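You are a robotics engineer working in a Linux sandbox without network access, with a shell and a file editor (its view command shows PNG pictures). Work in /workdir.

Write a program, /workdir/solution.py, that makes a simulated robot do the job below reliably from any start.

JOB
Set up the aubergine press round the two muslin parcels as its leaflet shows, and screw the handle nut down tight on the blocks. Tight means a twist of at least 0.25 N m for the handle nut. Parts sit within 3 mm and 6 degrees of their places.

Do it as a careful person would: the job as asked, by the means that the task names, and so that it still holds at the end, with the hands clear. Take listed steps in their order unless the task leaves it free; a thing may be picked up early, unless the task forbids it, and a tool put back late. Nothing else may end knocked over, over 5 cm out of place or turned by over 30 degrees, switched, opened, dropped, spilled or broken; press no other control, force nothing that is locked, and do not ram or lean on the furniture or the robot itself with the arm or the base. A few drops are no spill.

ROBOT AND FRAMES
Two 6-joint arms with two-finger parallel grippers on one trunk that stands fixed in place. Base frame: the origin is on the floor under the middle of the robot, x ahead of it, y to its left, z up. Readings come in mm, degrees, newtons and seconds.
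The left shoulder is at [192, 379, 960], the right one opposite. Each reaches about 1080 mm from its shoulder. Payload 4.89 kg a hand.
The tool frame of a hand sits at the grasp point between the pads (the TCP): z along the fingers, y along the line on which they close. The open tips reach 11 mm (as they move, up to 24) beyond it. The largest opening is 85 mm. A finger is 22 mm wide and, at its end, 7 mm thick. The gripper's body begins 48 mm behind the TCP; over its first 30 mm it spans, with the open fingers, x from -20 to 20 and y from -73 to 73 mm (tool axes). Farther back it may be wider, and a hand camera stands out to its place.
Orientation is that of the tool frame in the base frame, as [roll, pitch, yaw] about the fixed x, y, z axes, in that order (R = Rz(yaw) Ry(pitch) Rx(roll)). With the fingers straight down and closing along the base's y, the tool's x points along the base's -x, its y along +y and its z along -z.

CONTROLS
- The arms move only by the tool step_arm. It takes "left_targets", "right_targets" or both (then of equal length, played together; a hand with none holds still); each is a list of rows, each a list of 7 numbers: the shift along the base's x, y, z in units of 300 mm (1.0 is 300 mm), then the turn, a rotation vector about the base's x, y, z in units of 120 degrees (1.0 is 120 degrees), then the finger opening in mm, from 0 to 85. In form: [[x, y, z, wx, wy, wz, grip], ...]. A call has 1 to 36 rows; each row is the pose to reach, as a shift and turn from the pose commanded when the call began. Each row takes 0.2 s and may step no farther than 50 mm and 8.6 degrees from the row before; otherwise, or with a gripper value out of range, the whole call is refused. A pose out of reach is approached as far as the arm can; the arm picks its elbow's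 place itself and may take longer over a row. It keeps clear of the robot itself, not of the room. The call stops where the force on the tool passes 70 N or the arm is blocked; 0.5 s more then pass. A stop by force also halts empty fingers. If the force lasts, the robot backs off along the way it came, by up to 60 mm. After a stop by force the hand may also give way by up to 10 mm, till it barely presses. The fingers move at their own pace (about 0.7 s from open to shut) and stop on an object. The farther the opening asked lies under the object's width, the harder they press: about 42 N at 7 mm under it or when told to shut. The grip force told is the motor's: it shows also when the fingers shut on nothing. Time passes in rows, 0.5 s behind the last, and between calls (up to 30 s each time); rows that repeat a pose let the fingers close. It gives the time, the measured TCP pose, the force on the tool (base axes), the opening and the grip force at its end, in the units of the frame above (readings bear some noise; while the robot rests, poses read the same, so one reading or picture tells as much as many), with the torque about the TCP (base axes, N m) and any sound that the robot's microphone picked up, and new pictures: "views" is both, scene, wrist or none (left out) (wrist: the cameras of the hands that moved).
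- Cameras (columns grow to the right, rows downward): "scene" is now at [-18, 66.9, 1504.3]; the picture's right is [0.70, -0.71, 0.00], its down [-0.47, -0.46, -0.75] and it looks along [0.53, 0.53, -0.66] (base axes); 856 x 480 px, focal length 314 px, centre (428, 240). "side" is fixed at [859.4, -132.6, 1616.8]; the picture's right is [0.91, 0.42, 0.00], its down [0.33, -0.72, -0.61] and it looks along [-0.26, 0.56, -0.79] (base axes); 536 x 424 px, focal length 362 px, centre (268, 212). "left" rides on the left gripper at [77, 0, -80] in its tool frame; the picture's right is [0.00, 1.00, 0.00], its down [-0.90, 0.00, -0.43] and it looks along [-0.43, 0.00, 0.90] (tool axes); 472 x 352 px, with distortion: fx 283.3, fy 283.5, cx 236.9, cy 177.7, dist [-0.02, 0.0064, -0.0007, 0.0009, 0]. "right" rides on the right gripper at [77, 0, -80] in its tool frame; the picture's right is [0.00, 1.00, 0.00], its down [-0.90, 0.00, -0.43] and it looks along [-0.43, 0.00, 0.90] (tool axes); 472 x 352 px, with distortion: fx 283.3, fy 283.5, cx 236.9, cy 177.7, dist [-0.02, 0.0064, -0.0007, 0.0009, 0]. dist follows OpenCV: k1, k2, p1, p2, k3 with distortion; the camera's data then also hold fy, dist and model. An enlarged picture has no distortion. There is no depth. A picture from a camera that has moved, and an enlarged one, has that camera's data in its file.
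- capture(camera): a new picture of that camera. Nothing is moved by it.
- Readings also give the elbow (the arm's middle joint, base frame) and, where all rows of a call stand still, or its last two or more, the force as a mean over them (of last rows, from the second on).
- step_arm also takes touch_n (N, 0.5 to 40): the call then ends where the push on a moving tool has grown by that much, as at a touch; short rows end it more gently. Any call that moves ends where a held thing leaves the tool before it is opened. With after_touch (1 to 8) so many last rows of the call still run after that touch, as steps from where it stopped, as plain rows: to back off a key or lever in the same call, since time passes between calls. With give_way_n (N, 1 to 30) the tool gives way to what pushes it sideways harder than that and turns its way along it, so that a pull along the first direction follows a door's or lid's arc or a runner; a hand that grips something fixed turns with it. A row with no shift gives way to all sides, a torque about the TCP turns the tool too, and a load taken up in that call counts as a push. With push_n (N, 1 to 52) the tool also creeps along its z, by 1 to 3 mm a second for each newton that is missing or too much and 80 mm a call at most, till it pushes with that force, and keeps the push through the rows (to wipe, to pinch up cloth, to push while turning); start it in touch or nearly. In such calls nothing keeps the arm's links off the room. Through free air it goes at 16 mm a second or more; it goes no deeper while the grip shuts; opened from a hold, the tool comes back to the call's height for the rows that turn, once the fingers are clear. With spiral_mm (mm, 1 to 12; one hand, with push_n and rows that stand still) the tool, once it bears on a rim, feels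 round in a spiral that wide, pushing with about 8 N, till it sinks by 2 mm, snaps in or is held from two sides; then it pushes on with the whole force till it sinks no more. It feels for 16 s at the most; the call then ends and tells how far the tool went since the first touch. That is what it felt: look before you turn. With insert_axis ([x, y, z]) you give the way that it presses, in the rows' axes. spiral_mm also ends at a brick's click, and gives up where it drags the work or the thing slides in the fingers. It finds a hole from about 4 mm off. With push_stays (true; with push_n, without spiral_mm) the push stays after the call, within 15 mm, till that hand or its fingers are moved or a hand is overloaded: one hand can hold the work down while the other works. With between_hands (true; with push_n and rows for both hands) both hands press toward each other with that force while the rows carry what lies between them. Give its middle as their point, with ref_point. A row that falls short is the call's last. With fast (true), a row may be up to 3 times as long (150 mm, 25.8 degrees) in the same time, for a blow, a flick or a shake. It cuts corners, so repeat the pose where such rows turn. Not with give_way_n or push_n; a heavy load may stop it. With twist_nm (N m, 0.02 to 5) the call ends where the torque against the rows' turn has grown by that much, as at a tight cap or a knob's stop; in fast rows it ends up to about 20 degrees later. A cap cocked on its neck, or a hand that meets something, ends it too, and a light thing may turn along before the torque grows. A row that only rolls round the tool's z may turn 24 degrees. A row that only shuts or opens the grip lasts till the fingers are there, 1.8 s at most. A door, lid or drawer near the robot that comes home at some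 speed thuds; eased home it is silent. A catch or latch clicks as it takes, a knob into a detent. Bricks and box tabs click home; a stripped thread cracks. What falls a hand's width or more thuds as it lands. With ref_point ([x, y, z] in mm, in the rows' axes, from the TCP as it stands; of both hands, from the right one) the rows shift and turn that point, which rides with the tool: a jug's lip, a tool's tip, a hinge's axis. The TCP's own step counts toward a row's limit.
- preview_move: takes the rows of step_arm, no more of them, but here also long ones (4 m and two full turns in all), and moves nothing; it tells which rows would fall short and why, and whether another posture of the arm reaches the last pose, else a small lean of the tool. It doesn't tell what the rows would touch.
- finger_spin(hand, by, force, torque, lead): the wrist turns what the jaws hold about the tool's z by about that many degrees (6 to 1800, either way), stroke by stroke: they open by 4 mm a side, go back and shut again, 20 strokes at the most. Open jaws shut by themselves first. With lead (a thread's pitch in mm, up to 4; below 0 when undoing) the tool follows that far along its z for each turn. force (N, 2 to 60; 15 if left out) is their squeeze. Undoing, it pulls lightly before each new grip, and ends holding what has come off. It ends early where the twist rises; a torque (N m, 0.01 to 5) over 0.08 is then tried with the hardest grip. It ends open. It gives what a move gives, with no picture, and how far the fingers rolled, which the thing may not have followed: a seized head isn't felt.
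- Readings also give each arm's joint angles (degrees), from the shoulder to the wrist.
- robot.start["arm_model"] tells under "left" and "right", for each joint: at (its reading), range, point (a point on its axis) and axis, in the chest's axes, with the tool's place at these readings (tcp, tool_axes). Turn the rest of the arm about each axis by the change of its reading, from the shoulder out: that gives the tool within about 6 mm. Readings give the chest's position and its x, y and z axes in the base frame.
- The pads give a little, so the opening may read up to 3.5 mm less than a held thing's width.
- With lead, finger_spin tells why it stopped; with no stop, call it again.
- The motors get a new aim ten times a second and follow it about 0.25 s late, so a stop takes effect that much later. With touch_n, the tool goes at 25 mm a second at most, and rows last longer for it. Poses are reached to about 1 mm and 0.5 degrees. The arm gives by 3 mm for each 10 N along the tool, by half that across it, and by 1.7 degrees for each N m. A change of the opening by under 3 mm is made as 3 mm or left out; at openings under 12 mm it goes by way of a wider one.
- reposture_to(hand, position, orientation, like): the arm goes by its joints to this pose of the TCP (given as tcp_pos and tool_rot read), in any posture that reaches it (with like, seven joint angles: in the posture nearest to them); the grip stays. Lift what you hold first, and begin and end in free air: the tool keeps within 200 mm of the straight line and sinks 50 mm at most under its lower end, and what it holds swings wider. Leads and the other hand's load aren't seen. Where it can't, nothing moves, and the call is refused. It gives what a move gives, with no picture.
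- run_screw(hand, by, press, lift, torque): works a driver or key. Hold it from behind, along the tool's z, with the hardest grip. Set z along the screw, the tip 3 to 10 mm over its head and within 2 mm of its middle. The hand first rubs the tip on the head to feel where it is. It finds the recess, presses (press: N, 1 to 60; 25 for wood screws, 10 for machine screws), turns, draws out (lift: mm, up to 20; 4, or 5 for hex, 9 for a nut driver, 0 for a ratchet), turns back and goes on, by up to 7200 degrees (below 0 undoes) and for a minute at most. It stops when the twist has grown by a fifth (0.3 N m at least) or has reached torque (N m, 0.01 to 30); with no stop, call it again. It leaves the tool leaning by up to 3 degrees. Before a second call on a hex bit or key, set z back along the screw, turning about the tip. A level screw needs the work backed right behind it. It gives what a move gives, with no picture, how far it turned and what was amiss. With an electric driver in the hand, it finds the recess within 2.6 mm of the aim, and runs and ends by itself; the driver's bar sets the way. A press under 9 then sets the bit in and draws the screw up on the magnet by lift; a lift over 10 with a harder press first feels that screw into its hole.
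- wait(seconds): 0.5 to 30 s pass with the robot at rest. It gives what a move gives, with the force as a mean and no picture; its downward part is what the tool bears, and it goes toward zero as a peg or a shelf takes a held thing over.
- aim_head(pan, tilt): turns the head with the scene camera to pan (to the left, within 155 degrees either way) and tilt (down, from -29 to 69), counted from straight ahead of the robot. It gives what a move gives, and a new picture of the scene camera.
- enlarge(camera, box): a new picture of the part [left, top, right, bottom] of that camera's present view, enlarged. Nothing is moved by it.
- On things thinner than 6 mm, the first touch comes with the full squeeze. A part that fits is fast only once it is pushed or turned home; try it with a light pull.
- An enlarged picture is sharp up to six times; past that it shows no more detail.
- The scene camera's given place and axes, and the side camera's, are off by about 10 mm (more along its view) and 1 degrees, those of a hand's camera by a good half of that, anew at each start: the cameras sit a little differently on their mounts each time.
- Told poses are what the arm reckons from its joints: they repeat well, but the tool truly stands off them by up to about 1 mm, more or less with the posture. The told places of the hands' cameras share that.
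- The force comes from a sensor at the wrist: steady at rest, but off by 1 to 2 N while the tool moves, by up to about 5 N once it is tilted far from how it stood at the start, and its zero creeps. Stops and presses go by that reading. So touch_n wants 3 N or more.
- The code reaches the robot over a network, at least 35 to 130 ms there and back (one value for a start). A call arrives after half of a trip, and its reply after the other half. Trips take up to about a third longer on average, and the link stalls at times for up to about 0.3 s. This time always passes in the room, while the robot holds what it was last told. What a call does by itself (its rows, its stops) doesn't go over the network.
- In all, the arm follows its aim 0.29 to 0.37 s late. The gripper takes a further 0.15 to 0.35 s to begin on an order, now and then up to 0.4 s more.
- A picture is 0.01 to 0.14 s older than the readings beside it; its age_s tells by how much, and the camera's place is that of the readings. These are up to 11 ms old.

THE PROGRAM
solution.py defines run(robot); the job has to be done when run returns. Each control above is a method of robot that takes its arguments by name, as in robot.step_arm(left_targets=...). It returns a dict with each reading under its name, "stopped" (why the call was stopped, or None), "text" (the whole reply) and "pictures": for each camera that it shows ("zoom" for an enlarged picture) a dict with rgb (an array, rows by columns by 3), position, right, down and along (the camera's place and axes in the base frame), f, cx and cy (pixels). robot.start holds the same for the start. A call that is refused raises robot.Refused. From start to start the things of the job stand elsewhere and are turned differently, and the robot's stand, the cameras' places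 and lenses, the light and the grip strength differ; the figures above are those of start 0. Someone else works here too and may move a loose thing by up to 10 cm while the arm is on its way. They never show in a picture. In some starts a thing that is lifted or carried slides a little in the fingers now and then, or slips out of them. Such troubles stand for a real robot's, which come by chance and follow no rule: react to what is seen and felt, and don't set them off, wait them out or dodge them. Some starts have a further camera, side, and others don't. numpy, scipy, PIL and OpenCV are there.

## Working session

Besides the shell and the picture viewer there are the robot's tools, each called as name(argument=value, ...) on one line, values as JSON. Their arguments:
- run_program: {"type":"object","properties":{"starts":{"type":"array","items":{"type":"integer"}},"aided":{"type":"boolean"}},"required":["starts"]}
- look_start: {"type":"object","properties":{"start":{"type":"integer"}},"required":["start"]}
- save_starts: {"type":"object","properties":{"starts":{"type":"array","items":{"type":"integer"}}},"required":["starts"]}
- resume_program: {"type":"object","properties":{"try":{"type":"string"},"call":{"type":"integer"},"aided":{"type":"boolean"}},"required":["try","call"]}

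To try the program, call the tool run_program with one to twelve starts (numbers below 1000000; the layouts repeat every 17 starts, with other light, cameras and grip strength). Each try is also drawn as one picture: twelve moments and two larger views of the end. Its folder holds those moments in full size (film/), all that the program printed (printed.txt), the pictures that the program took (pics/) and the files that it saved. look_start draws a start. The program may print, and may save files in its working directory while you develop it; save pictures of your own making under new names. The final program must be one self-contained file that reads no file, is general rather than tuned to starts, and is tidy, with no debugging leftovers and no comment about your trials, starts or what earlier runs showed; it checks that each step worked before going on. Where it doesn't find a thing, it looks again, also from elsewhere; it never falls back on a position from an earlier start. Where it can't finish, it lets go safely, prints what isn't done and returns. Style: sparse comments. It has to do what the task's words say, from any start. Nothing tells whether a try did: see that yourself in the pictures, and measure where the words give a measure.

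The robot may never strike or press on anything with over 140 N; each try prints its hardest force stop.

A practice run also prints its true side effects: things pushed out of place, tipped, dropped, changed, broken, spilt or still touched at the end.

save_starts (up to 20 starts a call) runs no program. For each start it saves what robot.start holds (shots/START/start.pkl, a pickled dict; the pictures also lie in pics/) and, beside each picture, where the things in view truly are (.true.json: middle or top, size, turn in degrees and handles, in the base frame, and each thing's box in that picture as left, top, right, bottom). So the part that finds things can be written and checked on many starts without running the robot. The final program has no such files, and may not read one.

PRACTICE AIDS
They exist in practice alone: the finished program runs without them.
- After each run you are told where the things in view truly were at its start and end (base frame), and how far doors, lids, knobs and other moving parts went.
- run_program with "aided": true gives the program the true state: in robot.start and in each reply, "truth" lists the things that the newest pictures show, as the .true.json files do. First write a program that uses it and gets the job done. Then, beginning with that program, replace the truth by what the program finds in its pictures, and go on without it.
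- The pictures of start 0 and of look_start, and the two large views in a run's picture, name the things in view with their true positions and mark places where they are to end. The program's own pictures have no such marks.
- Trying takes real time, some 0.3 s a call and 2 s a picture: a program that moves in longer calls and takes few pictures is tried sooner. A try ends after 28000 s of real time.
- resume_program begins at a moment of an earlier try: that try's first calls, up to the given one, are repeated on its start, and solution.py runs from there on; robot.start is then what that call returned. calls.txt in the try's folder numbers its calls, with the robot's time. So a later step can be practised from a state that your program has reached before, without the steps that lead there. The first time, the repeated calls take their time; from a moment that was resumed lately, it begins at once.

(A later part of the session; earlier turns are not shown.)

```bash
cd /workdir; wc -l src/*.py; cat src/a_shapes.py
```

```text
   290 src/a_shapes.py
   204 src/b_vision.py
   254 src/c_search.py
   213 src/d_arm.py
   301 src/e_grasps.py
   826 src/f_job.py
  2088 total
"""Sets up the aubergine press in the leaflet's order and tightens its handle nut.

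Lengths are in mm, angles in degrees, poses are 4x4 matrices in the base frame.
"""
from collections import Counter, namedtuple
from functools import cached_property, lru_cache
from itertools import islice, product

import cv2
import numpy as np
from numpy.linalg import inv, norm
from scipy.ndimage import gaussian_filter, maximum_filter
from scipy.optimize import least_squares, linear_sum_assignment
from scipy.spatial import ConvexHull
from scipy.spatial.transform import Rotation

TABLE, TRAY = 740.0, 745.0
HANDS = ("left", "right")
UP = np.array([0.0, 0.0, 1.0])


class Trouble(Exception):
    """A step went wrong; it may be tried again after a fresh look at the spot."""

    def __init__(self, message, spot=None):
        super().__init__(message)
        self.spot = spot


class Lost(Trouble):
    def __init__(self, body):
        super().__init__(f"the {body.shape.name} isn't where it was", body.middle)


# ---------------------------------------------------------------- poses

def shift(x=0.0, y=0.0, z=0.0):
    pose = np.eye(4)
    pose[:3, 3] = x, y, z
    return pose


def turn(x=0.0, y=0.0, z=0.0):
    pose = np.eye(4)
    pose[:3, :3] = Rotation.from_rotvec([x, y, z], degrees=True).as_matrix()
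    return pose


def at(x, y, z, yaw=0.0):
    return shift(x, y, z) @ turn(z=yaw)


def twist(six):
    return shift(*six[:3]) @ turn(*six[3:])


def untwist(pose):
    return np.r_[pose[:3, 3], Rotation.from_matrix(pose[:3, :3]).as_rotvec(degrees=True)]


def apply(pose, points):
    return np.asarray(points, float) @ pose[:3, :3].T + pose[:3, 3]


def raised(pose, height):
    return shift(z=height) @ pose


def wrap(angle, period=360.0):
    return (angle + period / 2) % period - period / 2


def heading(vector):
    return np.degrees(np.arctan2(vector[1], vector[0]))


def lean(pose):
    return np.degrees(np.arccos(min(1.0, abs(pose[2, 2]))))


DOWN = turn(y=180)


# ---------------------------------------------------------------- shapes

def line(a, b, faces=(UP, UP), smooth=False, step=3.0):
    """Edge samples; a row holds point, tangent, both face normals and a flag for rounded edges."""
    a, b = np.array(a, float), np.array(b, float)
    count = int(np.clip(round(norm(b - a) / step), 1, 24))
    points = a + np.outer((np.arange(count) + 0.5) / count, b - a)
    return np.c_[points, np.tile(np.r_[(b - a) / norm(b - a), faces[0], faces[1], smooth], (count, 1))]


def arc(radius, count=24, start=0.0, end=360.0):
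    angles = np.radians(np.linspace(start, end, count, endpoint=end - start < 360))
    return radius * np.c_[np.cos(angles), np.sin(angles)]


def rectangle(x0, x1, y0, y1):
    return np.array([(x0, y0), (x1, y0), (x1, y1), (x0, y1)], float)


def outline(corners, z):
    return np.vstack([line((*a, z), (*b, z)) for a, b in zip(corners, np.roll(corners, -1, 0))])


def circle(radius, z, face=1, wall=0):
    """The round edge between a level face that looks up or down and a wall that looks out or in."""
    count = int(np.clip(2 * radius, 16, 96))
    edges = outline(arc(radius / np.cos(np.pi / count), count), z)
    edges[:, 6:9], edges[:, 9:12] = face * UP, wall * edges[:, :3] * (1, 1, 0) / radius
    return edges


def prism(corners, z0, z1):
    return np.array([(x, y, z) for x, y in corners for z in (z0, z1)])


def box(x0, x1, y0, y1, z0, z1):
    return prism(rectangle(x0, x1, y0, y1), z0, z1)


def segment(radius, flat, trim=0.0):
    """A disc's part beyond y = flat, with its two tips cut off by trim."""
    start = np.degrees(np.arcsin(flat / radius)) + trim
    corners = arc(radius, 17, start, 180 - start)
    return np.vstack([corners, [(x, flat) for x in corners[[-1, 0], 0]]]) if trim else corners


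def moved_edges(pose, edges):
    vectors = edges[:, 3:12].reshape(-1, 3, 3) @ pose[:3, :3].T
    return np.c_[apply(pose, edges[:, :3]), vectors.reshape(-1, 9), edges[:, 12]]


def convex(points):
    """Face planes and edge samples of the points' convex hull."""
    hull = ConvexHull(points)
    edges = []
    for i, neighbours in enumerate(hull.neighbors):
        for k, j in enumerate(neighbours):
            faces = hull.equations[[i, j], :3]
            if j > i and faces[0] @ faces[1] < 0.9999:
                a, b = points[np.delete(hull.simplices[i], k)]
                edges.append(line(a, b, faces, faces[0] @ faces[1] > 0.68))
    return np.unique(hull.equations.round(4) + 0.0, axis=0), np.vstack(edges)


class Shape:
    """A union of convex pieces, with the edges that a camera can find on it.

    It looks the same after a turn by period; tint is its colour's difference from the table's.
    """

    def __init__(self, name, pieces, edges=None, marks=(), period=360, tint=None):
        planes, own = zip(*map(convex, pieces))
        self.name, self.period, self.tint = name, period, tint
        self.planes = np.vstack(planes)
        self.first = np.cumsum([0] + [len(p) for p in planes[:-1]])
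        self.corners = np.vstack(pieces)
        self.points = np.vstack([self.corners] + [e[:, :3] for e in own] + [p.mean(0) for p in pieces])
        self.edges = np.vstack([*(own if edges is None else edges), *marks])
        self.middle = (self.corners.min(0) + self.corners.max(0)) / 2
        self.radius = norm(self.corners - self.middle, axis=1).max()

    @cached_property
    def core(self):
        """Points spread through the shape's inside."""
        points = np.random.default_rng(0).uniform(self.corners.min(0), self.corners.max(0), (3000, 3))
        return points[self.distance(points) < -1][:40]

    def distance(self, points):
        heights = points @ self.planes[:, :3].T + self.planes[:, 3]
        return np.maximum.reduceat(heights, self.first, axis=1).min(1)

    def hides(self, points, eye):
        near = points @ self.planes[:, :3].T + self.planes[:, 3] + 0.25
        rate = self.planes[:, :3] @ eye + self.planes[:, 3] + 0.25 - near + 1e-9
        cross = -near / rate
        enter = np.maximum.reduceat(np.where(rate < 0, cross, 0), self.first, axis=1)
        leave = np.minimum.reduceat(np.where(rate > 0, cross, 1), self.first, axis=1)
        return (np.maximum(enter, 0) < np.minimum(leave, 1)).any(1)


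class Body:
    def __init__(self, shape, pose):
        self.shape, self.pose = shape, pose

    @property
    def middle(self):
        return apply(self.pose, self.shape.middle)

    @property
    def heights(self):
        z = apply(self.pose, self.shape.corners)[:, 2]
        return z.min(), z.max()

    def distance(self, points):
        return self.shape.distance(apply(inv(self.pose), points))

    def overlap(self, others):
        """The share of the body that lies inside the others."""
        core = apply(self.pose, self.shape.core)
        return np.any([other.distance(core) < 0 for other in others], axis=0).mean()

    def gap(self, other, limit=30.0):
        """A lower bound of the distance between two bodies, at most limit."""
        gap = limit
        if norm(self.middle - other.middle) < self.shape.radius + other.shape.radius + limit:
            for a, b in ((self, other), (other, self)):
                points = apply(inv(a.pose) @ b.pose, b.shape.points)
                low, high = a.shape.corners.min(0) - limit, a.shape.corners.max(0) + limit
                points = points[((points > low) & (points < high)).all(1)]
                if len(points):
                    gap = min(gap, a.shape.distance(points).min())
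        return gap


# Heights over the pan's foot, and the radii of the slots and of the blocks' seats.
SLOT_FLOOR, PLATFORM, SPINDLE_TOP = 11.5, 25.5, 146.0
SLOT_RADIUS, SEAT_OFFSET = 54.25, 17.6


def pan_shape():
    spindle = prism(arc(5.9), PLATFORM, SPINDLE_TOP - 1)
    slot = np.vstack([outline(rectangle(47.6, 60.9, -16.7, 16.7), PLATFORM),
                      line((64.3, -16.7, PLATFORM), (64.3, 16.7, PLATFORM)),
                      line((64.3, 16.7, PLATFORM), (57.3, 33.7, PLATFORM))])
    rod = convex(spindle)[1]
    edges = [moved_edges(turn(z=a), slot) for a in range(0, 360, 45)]
    edges += [circle(86.3, 26.8), rod[(rod[:, 12] > 0) & (rod[:, 2] > 40)]]
    edges += [line((-45, y, PLATFORM + 7), (45, y, PLATFORM + 7)) for y in (-2.9, 2.9)]
    return Shape("pan", [prism(arc(86.5), 0, PLATFORM), box(-45, 45, -3, 3, PLATFORM, PLATFORM + 7),
                         spindle, box(-11, 11, -103, -86, 16, PLATFORM)], edges, period=45, tint=(78, -14))


def hoop_shape():
    pieces = [prism(np.vstack([arc(inner, 2, a, a + 22.5), arc(67, 2, a, a + 22.5)]), low, 19)
              for a in np.arange(0, 360, 22.5) for inner, low in ((52, 14), (64, 0))]
    edges = [circle(66.1, 19, 1, 1), circle(51.4, 19, 1, -1), circle(66.8, 0, -1, 1)]
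    return Shape("hoop", pieces, edges, period=5, tint=(10, -9))


def nut_shape():
    ball = np.vstack([prism(arc(7.5 * np.cos(a), 12), -7.5 * np.sin(a), 7.5 * np.sin(a)) for a in (0.3, 0.8, 1.3)])
    bar = apply(shift(z=26) @ turn(y=90), prism(arc(5, 16), -43, 43))
    flange = np.vstack([prism(arc(28, 32), 0, 3), prism(arc(14, 32), 0, 8)])
    hub = prism(arc(14, 32), 0, 36.5)
    return Shape("handle nut", [hub, flange, bar, ball + (48, 0, 26), ball + (-48, 0, 26)],
                 marks=[circle(6.1, 36.5)], period=180, tint=(78, -14))


def parcel_shape():
    layers = ((4.4, 0), (1.3, 1.3), (0, 4.4), (0, 49.4), (0.75, 51.1), (2.5, 51.9))
    points = [(x, y, z) for inset, z in layers for x, y in segment(43.2 - inset, 7.6 + inset, 9.7)]
    return Shape("parcel", [np.array(points)], tint=(18, -21))


PAN, HOOP, NUT, PARCEL = pan_shape(), hoop_shape(), nut_shape(), parcel_shape()
STAVE = Shape("stave", [box(-16, 16, -6, 6, 0, 100)], period=180, tint=(31, -42))
BLOCK = Shape("block", [box(-10, 10, -36, 36, 0, 24)], period=180, tint=(50, -39))
BOARD = Shape("half board", [prism(segment(45.6, 7.6), 0, 9.5), box(-32, 32, 18.6, 30.6, 9.5, 22)]
              + [box(a, b, 18.6, 30.6, 22, 26) for a, b in ((-32, -29), (-6.2, 6.2), (29, 32))], tint=(29, -44))
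LEAFLET = Shape("leaflet", [np.array([(x, y, z) for x in (-225, 225) for y, z in ((-12, 0), (142, 268), (200, 0))], float)])
# What bounds the table, in a frame over its middle line, FRONT behind its front edge.
HALF_WIDTH, FRONT = 665, 190
ROOM = Shape("room", [box(HALF_WIDTH, 900, -1500, 800, -700, 1500), box(-900, -HALF_WIDTH, -1500, 800, -700, 400),
                      box(-900, 900, 480, 800, -700, 1500), box(-700, 700, 300, 500, 0, 160)])


def tip_reach(opening):
    """How far the fingertips stand beyond the TCP."""
    return 11 + 0.925 * (np.sqrt(57.15 ** 2 - (opening / 2 - 4.9) ** 2) - 43.05)


@lru_cache(maxsize=None)
def gripper(opening):
    half, tip = opening / 2, tip_reach(opening)
    knee = 68 + 0.06 * opening
    links = [(11, rectangle(half, half + 6.7, tip - 37.5, tip)),
             (8, rectangle(half + 6.5, half + 12.5, tip - 40, tip - 6)),
             (13.5, np.array([(1.5, -38), (13, -38), (30, -46), (33, -52), (24, -58), (1.5, -48)]) + (half, tip)),
             (15, [(half + 33, tip - 50), (half + 20, tip - 56), (38, -95), (knee, -68 - opening / 4), (knee, -100)]),
             (19.5, [(half + 2, tip - 41), (half + 14, tip - 41), (half + 14, tip - 49), (7, -77), (19, -77)])]
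    pieces = [np.array([(x, side * y, z) for x in (-width, width) for y, z in corners], float)
              for side in (-1, 1) for width, corners in links]
    pieces += [box(-20, 20, -40, 40, -98, -48), prism(arc(44, 8), -200, -95),
               box(-60, -36, -20, 20, -122, -78), box(60, 104, -18, 18, -113, -70)]
    shape = Shape("gripper", pieces)
    shape.fingers = Shape("fingers", pieces[:11])
    return shape
```

```bash
cd /workdir; cat src/b_vision.py
```

```text
# ---------------------------------------------------------------- pictures

CAMERA = shift(77, 0, -80) @ turn(y=-25.5) @ turn(z=90)
HAND_PICTURE, HAND_FOCAL = np.array([472, 352]), 283.0


def camera_pose(picture):
    axes = np.array([picture["right"], picture["down"], picture["along"]]).T
    pose = shift(*picture["position"])
    pose[:3, :3] = Rotation.from_matrix(axes).as_matrix()
    return pose


def sample(image, pixels):
    flat = pixels.reshape(-1, pixels.shape[-2], 2).astype(np.float32)
    values = cv2.remap(image, flat, None, cv2.INTER_LINEAR, borderMode=cv2.BORDER_REPLICATE)
    return values.reshape(pixels.shape[:-1] + image.shape[2:])


class View:
    """A picture with its camera; mount is how far that sits off its told place, cast the table's colour in it."""

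    def __init__(self, picture, mount=np.eye(4), opening=None, cast=(-12, 10)):
        rgb, self.cast = picture["rgb"], cast
        self.f, self.centre = picture["f"], np.array([picture["cx"], picture["cy"]]) - 0.5
        if "dist" in picture:
            ideal = np.array([[self.f, 0, self.centre[0]], [0, self.f, self.centre[1]], [0, 0, 1]])
            lens = ideal.copy()
            lens[1, 1] = picture["fy"]
            rgb = cv2.undistort(rgb, lens, np.array(picture["dist"], float), None, ideal)
        self.rgb = cv2.GaussianBlur(rgb.astype(np.float32), (0, 0), 0.7)
        self.tone = 100 * np.sqrt(self.rgb / 255)
        self.size = np.array(rgb.shape[1::-1])
        self.told = camera_pose(picture)
        self.pose = self.told @ mount
        self.tool = self.told @ inv(CAMERA)
        self.screens = [] if opening is None else [Body(gripper(round(opening)).fingers, self.tool)]

    def project(self, points):
        local = apply(inv(self.pose), points)
        depth = np.maximum(local[..., 2], 1.0)
        return local[..., :2] / depth[..., None] * self.f + self.centre, depth

    def frames(self, points):
        pixels, _ = self.project(points)
        return ((pixels > 4) & (pixels < self.size - 5)).all(-1)

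    @cached_property
    def lines(self):
        """The direction of the picture's edges, as complex numbers of twice their angle."""
        square = ((cv2.Sobel(self.tone, -1, 0, 1) - 1j * cv2.Sobel(self.tone, -1, 1, 0)) ** 2).sum(-1) / 64
        return square / (abs(square) + 6)

    def chroma(self, points):
        rgb = sample(self.rgb, self.project(points)[0]) + 1
        return 100 * np.log(rgb[..., ::2] / rgb[..., 1:2])

    def matches(self, points, tint):
        """From 0 to 1: how well the colours at the points agree with a tint."""
        spread = 8 + 0.004 * (tint[0] - 25) ** 2, 8
        return np.exp(-(((self.chroma(points) - self.cast - tint) / spread) ** 2).sum(-1) / 4) * self.frames(points)

    def shows(self, points, bodies=()):
        seen = self.frames(points)
        eye = self.pose[:3, 3]
        for body in [*bodies, *self.screens]:
            rays = points - eye
            off = norm(np.cross(rays, body.middle - eye), axis=1) / norm(rays, axis=1)
            close = seen & (off < body.shape.radius)
            if close.any():
                local = inv(body.pose)
                seen[close] = ~body.shape.hides(apply(local, points[close]), apply(local, eye))
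        return seen


def facing(edges, eye):
    """Which edge samples make a line for this eye, and the directions across them."""
    sight = eye - edges[:, :3]
    a, b = (edges[:, 6:9] * sight).sum(1) > 0, (edges[:, 9:12] * sight).sum(1) > 0
    across = np.cross(sight, edges[:, 3:6])
    return np.where(edges[:, 12] > 0, a != b, a | b) & (norm(across, axis=1) > 0.2 * norm(sight, axis=1)), across


def find_edges(view, body, others, window):
    """Looks across each visible edge of the body for the picture's edge.

    Gives the offsets in mm, their derivatives by the body's twist, and the contrasts.
    """
    edges = moved_edges(body.pose, body.shape.edges)
    keep, across = facing(edges, view.pose[:3, 3])
    keep[keep] = view.shows(edges[keep, :3], [body, *others])
    if not keep.any():
        return np.zeros(0), np.zeros((0, 6)), np.zeros(0)
    points, across = edges[keep, :3], across[keep] / norm(across[keep], axis=1)[:, None]
    pixels, depth = view.project(points)
    along = view.project(points + edges[keep, 3:6])[0] - pixels
    along /= norm(along, axis=1)[:, None]
    normal = along[:, ::-1] * (-1, 1)
    scale = ((view.project(points + across)[0] - pixels) * normal).sum(1)
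    reach = max(1.5, window * view.f / np.median(depth))
    steps = np.arange(-np.ceil(reach) - 1, np.ceil(reach) + 1.1, 0.5)
    comb = pixels[:, None] + steps[None, :, None] * normal[:, None]
    profile = sum(sample(view.tone, comb + k * along[:, None]) for k in (-2, 0, 2)) / 3
    slope = norm(profile[:, 2:] - profile[:, :-2], axis=2)
    left, middle, right = slope[:, :-2], slope[:, 1:-1], slope[:, 2:]
    merit = ((middle > left) & (middle >= right)) * np.sqrt(middle) * np.exp(-(steps[2:-2] / reach) ** 2)
    best = np.arange(len(points)), merit.argmax(1)
    fine = (left - right)[best] / np.minimum((left - 2 * middle + right)[best], -1e-6)
    offsets = (steps[2:-2][best[1]] + 0.25 * np.clip(fine, -1, 1)) / scale
    local = across @ body.pose[:3, :3]
    jacobian = np.c_[local, np.radians(np.cross(body.shape.edges[keep, :3], local))]
    return offsets, jacobian, middle[best] * (merit[best] > 0)


def normal_equations(view, body, others, window):
    offsets, jacobian, contrast = find_edges(view, body, others, window)
    weights = np.clip(contrast / 4, 0, 1) ** 2 / (1 + (2.5 * offsets / window) ** 2) ** 2
    return jacobian.T * weights @ jacobian, jacobian.T * weights @ offsets


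def on_level(body, spread=3.0, yaw=5.0, height=0.02, tilt=0.002):
    """How far a body may be off when it rests on a level surface, as a matrix of twists."""
    return np.kron(np.eye(2), body.pose[:3, :3].T) @ np.diag([spread, spread, height, tilt, tilt, yaw])


def anyhow(body, spread=3.0, angle=5.0):
    """How far a body may be off when it lies at any slant, as a matrix of twists about its middle."""
    freedom = np.diag([spread] * 3 + [angle] * 3)
    freedom[:3, 3:] = np.radians(angle) * np.cross(body.shape.middle, np.eye(3)).T
    return freedom


def in_fingers(body, tool, slide=3.0, swing=3.0):
    """How far a body may be off between a tool's pads, as a matrix of twists."""
    local = inv(body.pose) @ tool
    x, y, z = local[:3, :3].T
    pivot = local[:3, 3] + 15 * z
    slides = [np.r_[axis * size, 0, 0, 0] for axis, size in ((x, slide), (y, 1.0), (z, slide))]
    turns = [np.r_[np.radians(np.cross(pivot, axis)), axis] * size for axis, size in ((x, 0.2), (y, swing), (z, 0.5))]
    return np.array(slides + turns).T


def play(view, body):
    """How far a distant view may have a body off the place where other views have it."""
    return np.clip((norm(body.middle - view.pose[:3, 3]) - 260) / 80, 0, 2)


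def fit(body, views, freedom, others=(), windows=(3, 2, 1.5, 1, 1)):
    """Moves the body, within its freedom, until its edges lie on those in the views."""
    own = np.eye(len(views)) * (len(views) > 1)
    freedoms = [np.c_[freedom, np.kron(row, np.eye(6, 3)) * 0.5 * play(view, body)] for view, row in zip(views, own)]
    start, x = body.pose, np.zeros(freedoms[0].shape[1])
    for window in np.repeat(windows, 2):
        matrix, vector = np.eye(len(x)), -x
        for view, free in zip(views, freedoms):
            a, b = normal_equations(view, Body(body.shape, start @ twist(free @ x)), others, window)
            matrix, vector = matrix + free.T @ a @ free, vector + free.T @ b
        x = x + np.linalg.solve(matrix, vector)
    body.pose = start @ twist(freedom @ x[:freedom.shape[1]])


def support(body, views, others=()):
    """The share of the body's visible edges that the views bear out."""
    hits = total = 0
    for view in views:
        offsets, jacobian, contrast = find_edges(view, body, others, 2.5)
        slack = max(0.7, 0.7 * norm(body.middle - view.pose[:3, 3]) / view.f)
        shifts = play(view, body) * np.vstack([(0, 0), arc(0.33, 6), arc(0.67, 12), arc(1, 16)])
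        errors = offsets - shifts @ view.pose[:3, :2].T @ body.pose[:3, :3] @ jacobian[:, :3].T
        hits += ((abs(errors) < slack) @ np.clip(contrast / 3, 0, 1)).max()
        total += len(offsets)
    return hits / max(total, 30)


def best_fit(tries, views, freedom, others=(), windows=(3, 2, 1.5, 1)):
    """Fits each of the bodies, and gives the best support with its body; a tie goes to the first."""
    for body in tries:
        fit(body, views, freedom(body), others, windows)
    merits = [support(body, views, others) for body in tries]
    best = np.argmax([merits[0] + 0.04, *merits[1:]])
    return merits[best], tries[best]


def slipped(body, tool, view, slides, others=()):
    """The pose of a held body that has plainly slid down or swung between the pads, or None."""
    pads, closing = shift(*apply(tool, (0, 0, 15))), tool[:3, 1]

    def moved(slide, swing):
        return shift(z=-slide) @ pads @ turn(*closing * swing) @ inv(pads) @ body.pose

    def merit(slide, swing):
        tried = Body(body.shape, moved(slide, swing))
        offsets, jacobian, contrast = find_edges(view, tried, others, 2.0)
        weights = (1 - (jacobian[:, :3] @ (closing @ tried.pose[:3, :3])) ** 2) ** 2
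        hits = np.clip(contrast / 3, 0, 1) * np.exp(-(offsets / 0.9) ** 2)
        return weights @ hits / (weights.sum() + 1) - 0.008 * abs(swing)

    merits = {move: merit(*move) for move in product(slides, np.arange(-9, 10, 1.5))}
    best = max(merits, key=merits.get)
    still = max(merit(slide, swing) for slide in (-1, 0, 1) for swing in (-0.7, 0, 0.7))
    slipped.info = best, merits[best], still
    return moved(*best) if merits[best] > max(0.45, still + 0.12) else None
```

```bash
cd /workdir; cat src/c_search.py
```

```text
# ---------------------------------------------------------------- finding things

def ground(centre, half, step, z):
    axis = np.arange(-half, half + step / 2, step)
    x, y = np.meshgrid(axis + centre[0], axis + centre[1])
    return np.dstack([x, y, np.full_like(x, z)])


def overlay(image, points, weights, step):
    """For each cell of a grid, the weighted sum of the image at the points round it."""
    cells = np.round(points[:, :2] / step).astype(int)
    half = abs(cells).max()
    kernel = np.zeros((2 * half + 1, 2 * half + 1), np.float32)
    np.add.at(kernel, (cells[:, 1] + half, cells[:, 0] + half), weights)
    return cv2.filter2D(image.astype(np.float32), -1, kernel, borderType=cv2.BORDER_CONSTANT)


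def edge_field(views, grid, step):
    """The direction of the pictures' edges on a level grid, as complex numbers of twice their angle."""
    total, count = 0, 0
    for view in views:
        tone = sample(view.tone, view.project(grid)[0])
        square = ((cv2.Sobel(tone, -1, 0, 1) - 1j * cv2.Sobel(tone, -1, 1, 0)) ** 2).sum(-1) / (8 * step) ** 2
        framed = view.frames(grid)
        total, count = total + framed * square / (abs(square) + 2), count + framed
    return gaussian_filter(total / np.maximum(count, 1), 0.7)


def from_above(shape, rest):
    """The edges and the top face that a shape shows from straight above."""
    eye = 3000 * UP
    edges = moved_edges(rest, shape.edges)
    edges = edges[facing(edges, eye)[0] & ~shape.hides(apply(inv(rest), edges[:, :3]), apply(inv(rest), eye))]
    heights = np.arange(0.5, min(Body(shape, rest).heights[1], 110), 2.0)
    cells = np.stack([ground((0, 0), 90, 3, z).reshape(-1, 3) for z in heights], 1)
    inside = Body(shape, rest).distance(cells.reshape(-1, 3)).reshape(cells.shape[:2]) < -0.2
    tops = np.c_[cells[:, 0, :2], (inside * heights).max(1)]
    return edges, tops[inside.any(1)]


def search(shape, views, centre, half, floor=TRAY, rest=np.eye(4), count=4, step=1.5):
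    """The likeliest poses of a shape that rests on a level floor, by its outline and colour."""
    edges, face = from_above(shape, rest)
    levels = np.round(edges[:, 2] / 6)
    fields = {k: edge_field(views, ground(centre, half, step, floor + edges[levels == k, 2].mean()), step)
              for k in np.unique(levels) if (levels == k).mean() > 0.08}
    grid = ground(centre, half, step, floor + np.median(face[:, 2]))
    colour = sum(v.matches(grid, shape.tint) for v in views) / np.maximum(sum(v.frames(grid) for v in views), 1)
    yaws = np.arange(0, shape.period, min(9.0, 240 / shape.radius))
    scores = []
    for yaw in yaws:
        turned = moved_edges(turn(z=yaw), edges)
        along = (turned[:, 3] + 1j * turned[:, 4]) ** 2 / len(edges)
        lines = sum(overlay(part(field), turned[levels == k], part(along[levels == k]), step)
                    for k, field in fields.items() for part in (np.real, np.imag))
        scores.append(lines * overlay(colour, apply(turn(z=yaw), face), 1 / len(face), step))
    best, which = np.max(scores, 0), np.argmax(scores, 0)
    peaks = np.argwhere((best == maximum_filter(best, 9)) & (best > 0.06))
    peaks = sorted(map(tuple, peaks), key=lambda cell: -best[cell])[:count]
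    return [Body(shape, at(*grid[cell][:2], floor, yaws[which[cell]]) @ rest) for cell in peaks]


def tumble(shape, views, centre, half, others):
    """The likeliest poses of a shape that lies anyhow, by a random search that narrows down."""
    random = np.random.default_rng()
    grid = np.stack([ground(centre, half + shape.radius / 2, 5, z) for z in np.arange(TABLE, TABLE + 175, 5)], 2)
    cells = grid.reshape(-1, 3)
    free = np.pad(np.ones(np.subtract(grid.shape[:3], (2, 2, 1)), bool), ((1, 1), (1, 1), (0, 1))).ravel()
    free &= np.min([body.distance(cells) for body in others], axis=0) > -3
    shown = [view.shows(cells, others) for view in views]
    tinted = sum(seen * view.matches(grid.reshape(len(grid), -1, 3), shape.tint).ravel() for view, seen in zip(views, shown))
    free &= sum(view.frames(cells) for view in views) > 1
    tinted = free * (tinted / np.maximum(sum(shown), 2)) ** 2 + 1e-9
    edges = shape.edges[::len(shape.edges) // 250 + 1]

    def cell(points):
        index = np.round((points - cells[0]) / 5).astype(int)
        return np.ravel_multi_index(np.moveaxis(index[..., [1, 0, 2]], -1, 0), grid.shape[:3], mode="clip")

    def placed(poses, points):
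        return points @ poses[:, :3, :3].transpose(0, 2, 1) + poses[:, None, :3, 3]

    def colour(poses):
        inside = placed(poses, shape.core)
        return np.sqrt(tinted[cell(inside)]).mean(1) * free[cell(inside)].mean(1) ** 3 * (inside[..., 2].min(1) > TABLE - 2)

    def outlines(poses, fields):
        points, ends, hits, total = placed(poses, edges[:, :3]), placed(poses, edges[:, :3] + edges[:, 3:6]), 0, 0
        for view, seen, field in zip(views, shown, fields):
            sight = placed(inv(poses), view.pose[None, :3, 3]) - edges[:, :3]
            a, b = (sight * edges[:, 6:9]).sum(-1) > 0, (sight * edges[:, 9:12]).sum(-1) > 0
            visible = np.where(edges[:, 12] > 0, a != b, a | b) & seen[cell(points)]
            pixels = view.project(points)[0]
            along = np.exp(-2j * np.angle((view.project(ends)[0] - pixels) @ (1, 1j)))
            hits, total = hits + (visible * (sample(field, pixels) @ (1, 1j) * along).real).sum(1), total + visible.sum(1)
        return hits / (total + 0.3 * total.mean() + 1)

    def about_middle(places, turns):
        poses = np.tile(np.eye(4), (len(places), 1, 1))
        poses[:, :3, :3], poses[:, :3, 3] = turns.as_matrix(), places + shape.middle - turns.apply(shape.middle)
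        return poses

    def best(poses, merits, count):
        """The best poses, but not too many from any one place."""
        order, taken = np.argsort(-merits), Counter()
        places = map(tuple, placed(poses[order], shape.middle[None])[:, 0, :2] // 40)
        return poses[list(islice((k for k, place in zip(order, places) if taken.update([place]) or taken[place] <= count / 8), count))]

    places = cells[random.choice(len(cells), 150000, p=tinted / tinted.sum())]
    turns = Rotation.from_quat(random.normal(size=(len(places), 4)))
    poses = about_middle(places - shape.middle - turns.apply(random.choice(shape.core, len(places)) - shape.middle), turns)
    poses = best(poses, np.concatenate([colour(part) for part in np.split(poses, 10)]), 12000)
    for count, brood, step in ((600, 1, 4), (400, 15, 4), (250, 20, 3), (150, 30, 2.5), (80, 40, 2), (40, 60, 1.4), (24, 80, 1)):
        fields = [gaussian_filter(view.lines, step * view.f / norm(view.pose[:3, 3] - np.r_[centre[:2], TABLE]) * 0.7) for view in views]
        fields = [np.dstack([field.real, field.imag]).astype(np.float32) for field in fields]
        steps = random.normal(size=(len(poses), brood, 6)) * step * (np.arange(brood) > 0)[:, None]
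        steps = steps.reshape(-1, 6)
        tries = np.repeat(poses, brood, 0) @ about_middle(0.7 * steps[:, :3], Rotation.from_rotvec(0.025 * steps[:, 3:]))
        merits = np.concatenate([colour(part) * outlines(part, fields) for part in np.array_split(tries, 6)]).reshape(-1, brood)
        poses = best(tries[np.arange(len(poses)) * brood + merits.argmax(1)], merits.max(1), count)
    return [Body(shape, pose) for pose in poses]


def likeness(body, views, others=()):
    """From 0 to 1: how well a body's edges and colour agree with the views."""
    place = shift(*body.middle[:2], body.heights[0])
    face = apply(place, from_above(body.shape, inv(place) @ body.pose)[1])
    shown = [face[view.shows(face, others)] for view in views]
    colour = sum(view.matches(points, body.shape.tint).sum() for view, points in zip(views, shown) if len(points))
    return colour / max(sum(map(len, shown)), 1) * support(body, views, others)


def bare_table(points, views, bodies=()):
    """For each point, how many views show bare table there and how many something else."""
    shown = np.array([v.shows(points, bodies) for v in views])
    plain = np.array([norm(v.chroma(points) - v.cast, axis=1) < 20 for v in views])
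    return (shown & plain).sum(0), (shown & ~plain).sum(0)


def settle(body, views, others=()):
    """Puts a body down on the table or on a tray, whichever lies round it."""
    low = body.heights[0]
    grid = ground(body.middle, body.shape.radius + 8, 3, low + 1).reshape(-1, 3)
    table, tray = bare_table(grid[abs(body.distance(grid) - 5) < 2.5], views, [body, *others])
    body.pose = raised(body.pose, (TABLE if table.sum() > 0.8 * tray.sum() else TRAY) - low)


def colours(view, points):
    """Hue, saturation and value at the points' places in the view; all zero outside it."""
    pixels, _ = view.project(points)
    hsv = cv2.cvtColor(sample(view.rgb, pixels).reshape(-1, 1, 3) / 255, cv2.COLOR_RGB2HSV)
    inside = ((pixels >= 0) & (pixels <= view.size - 1)).all(-1)
    hue, saturation, value = np.moveaxis(hsv.reshape(points.shape) * inside[..., None], -1, 0)
    return wrap(hue), saturation, value


def is_red(view, points):
    hue, saturation, _ = colours(view, points)
    return (abs(hue + 5) < 15) & (saturation > 0.22)


def spot_pan(view, centre, half):
    """The middle of the best red disc of the pan's size, or None."""
    step = max(1.5, half / 250)
    grid = ground(centre, half, step, TABLE + PLATFORM)
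    radius = norm(ground((0, 0), 110, step, 0), axis=2)
    disc, ring = radius < 86, (radius > 88) & (radius < 110)
    kernel = (disc / disc.sum() - ring / ring.sum()).astype(np.float32)
    score = cv2.filter2D(is_red(view, grid).astype(np.float32), -1, kernel, borderType=cv2.BORDER_CONSTANT)
    return grid.reshape(-1, 3)[score.argmax(), :2] if score.max() > 0.5 else None


def spot_outline(view, image, rim, pan, ahead):
    """The pose, about so far ahead of the pan, at which the image is brighter inside a rim than outside it."""
    best, found = 0.45, None
    for yaw in heading(pan) - 90 + np.arange(-42, 43, 2):
        places = apply(at(*pan, TABLE, yaw), ground((0, ahead), 180, 5, 0).reshape(-1, 3))
        inner, outer = (sample(image, view.project(places[:, None] + apply(turn(z=yaw), rim(margin)))[0])
                        for margin in (-8, 8))
        score = np.tanh(4 * np.log(inner / outer)).mean(1)
        if score.max() > best:
            best, found = score.max(), at(*places[score.argmax()], yaw)
    return found


def spot_leaflet(view, pan):
    """The leaflet is a pale sheet that leans back behind the pan."""
    def rim(margin):
        points = [(x, -margin) for x in np.linspace(-195, 195, 14)]
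        points += [(side * (210 + margin), s) for side in (-1, 1) for s in np.linspace(20, 280, 7)]
        return [(x, 0.5 * s, 0.866 * s) for x, s in points]
    return spot_outline(view, view.rgb[..., 0] + 5, rim, pan, 260)


def spot_table(view, pan):
    """The table is bluer than what lies before it and beside it."""
    def rim(margin):
        points = [(x, -FRONT - 5 - 3 * margin, 0) for x in np.linspace(-600, 600, 20)]
        return points + [(side * (HALF_WIDTH + 2 * margin), y, 0) for side in (-1, 1) for y in range(-150, 300, 50)]
    return spot_outline(view, (view.rgb[..., 2] + 5) / (view.rgb[..., 0] + 5), rim, pan, 0)


def sight_pan(view, near):
    """The pan as a camera that may sit askew has it, but for eighths of a turn; None if it isn't there."""
    centre = spot_pan(view, near, 190)
    if centre is None:
        return None
    tries = [pan for z in (-12, -6, 0, 6, 12) for pan in search(PAN, [view], centre, 120, TABLE + z, count=1)]
    for pan in tries:
        fit(pan, [view], np.diag([5, 5, 8, 1, 1, 2]), windows=(2, 1.5, 1, 0.8))
    pan = max(tries, key=lambda p: support(p, [view]), default=None)
    return pan if pan and support(pan, [view]) > 0.72 else None


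def turn_to_spout(sightings):
    """Turns the sighted pans by eighths to the yaw that has red at the spout's place and a rib across."""
    first = heading(sightings[0][1].pose[:, 0])
    merit = np.zeros(8)
    for view, pan in sightings:
        pan.pose = pan.pose @ turn(z=45 * round(wrap(first - heading(pan.pose[:, 0])) / 45))
        for k in range(8):
            turned = Body(PAN, pan.pose @ turn(z=45 * k))
            merit[k] += is_red(view, apply(turned.pose, box(-6, 6, -99, -92, 22, 23))).mean() + 8 * support(turned, [view])
    for _, pan in sightings:
        pan.pose = pan.pose @ turn(z=45 * merit.argmax())


def solve_mount(sightings):
    """The hand camera's mount and the pan's pose from several sightings; None if they disagree."""
    turn_to_spout(sightings)
    terms = []
    for view, pan in sightings:
        fit(pan, [view], np.diag([2, 2, 2, 0.5, 0.5, 1]), windows=(1, 0.8))
        spread = inv(normal_equations(view, pan, (), 0.8)[0]) + np.diag([0.25, 0.25, 0.25, 0.08, 0.08, 0.08]) ** 2
        terms.append((view.told, inv(view.pose) @ pan.pose, np.linalg.cholesky(inv(spread)).T))

    def errors(x):
        pose = inv(at(x[6], x[7], TABLE, x[8]))
        return np.concatenate([w @ untwist(pose @ told @ twist(x[:6]) @ seen) for told, seen, w in terms]
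                              + [x[:6] / [6, 6, 6, 0.6, 0.6, 0.6]])

    x = np.r_[np.zeros(6), pan.pose[:2, 3], heading(pan.pose[:, 0])]
    x = least_squares(errors, least_squares(errors, x).x, loss="cauchy", f_scale=2).x
    if abs(errors(x)).max() > 8:
        return None
    return twist(x[:6]), at(x[6], x[7], TABLE, x[8])


def table_colour(sightings):
    ring = np.vstack([prism(arc(radius), 0, 0) for radius in (100, 110, 120)])
    return np.median(np.vstack([v.chroma(apply(p.pose, ring))[v.shows(apply(p.pose, ring), [p])]
                                for v, p in sightings]), axis=0)
```

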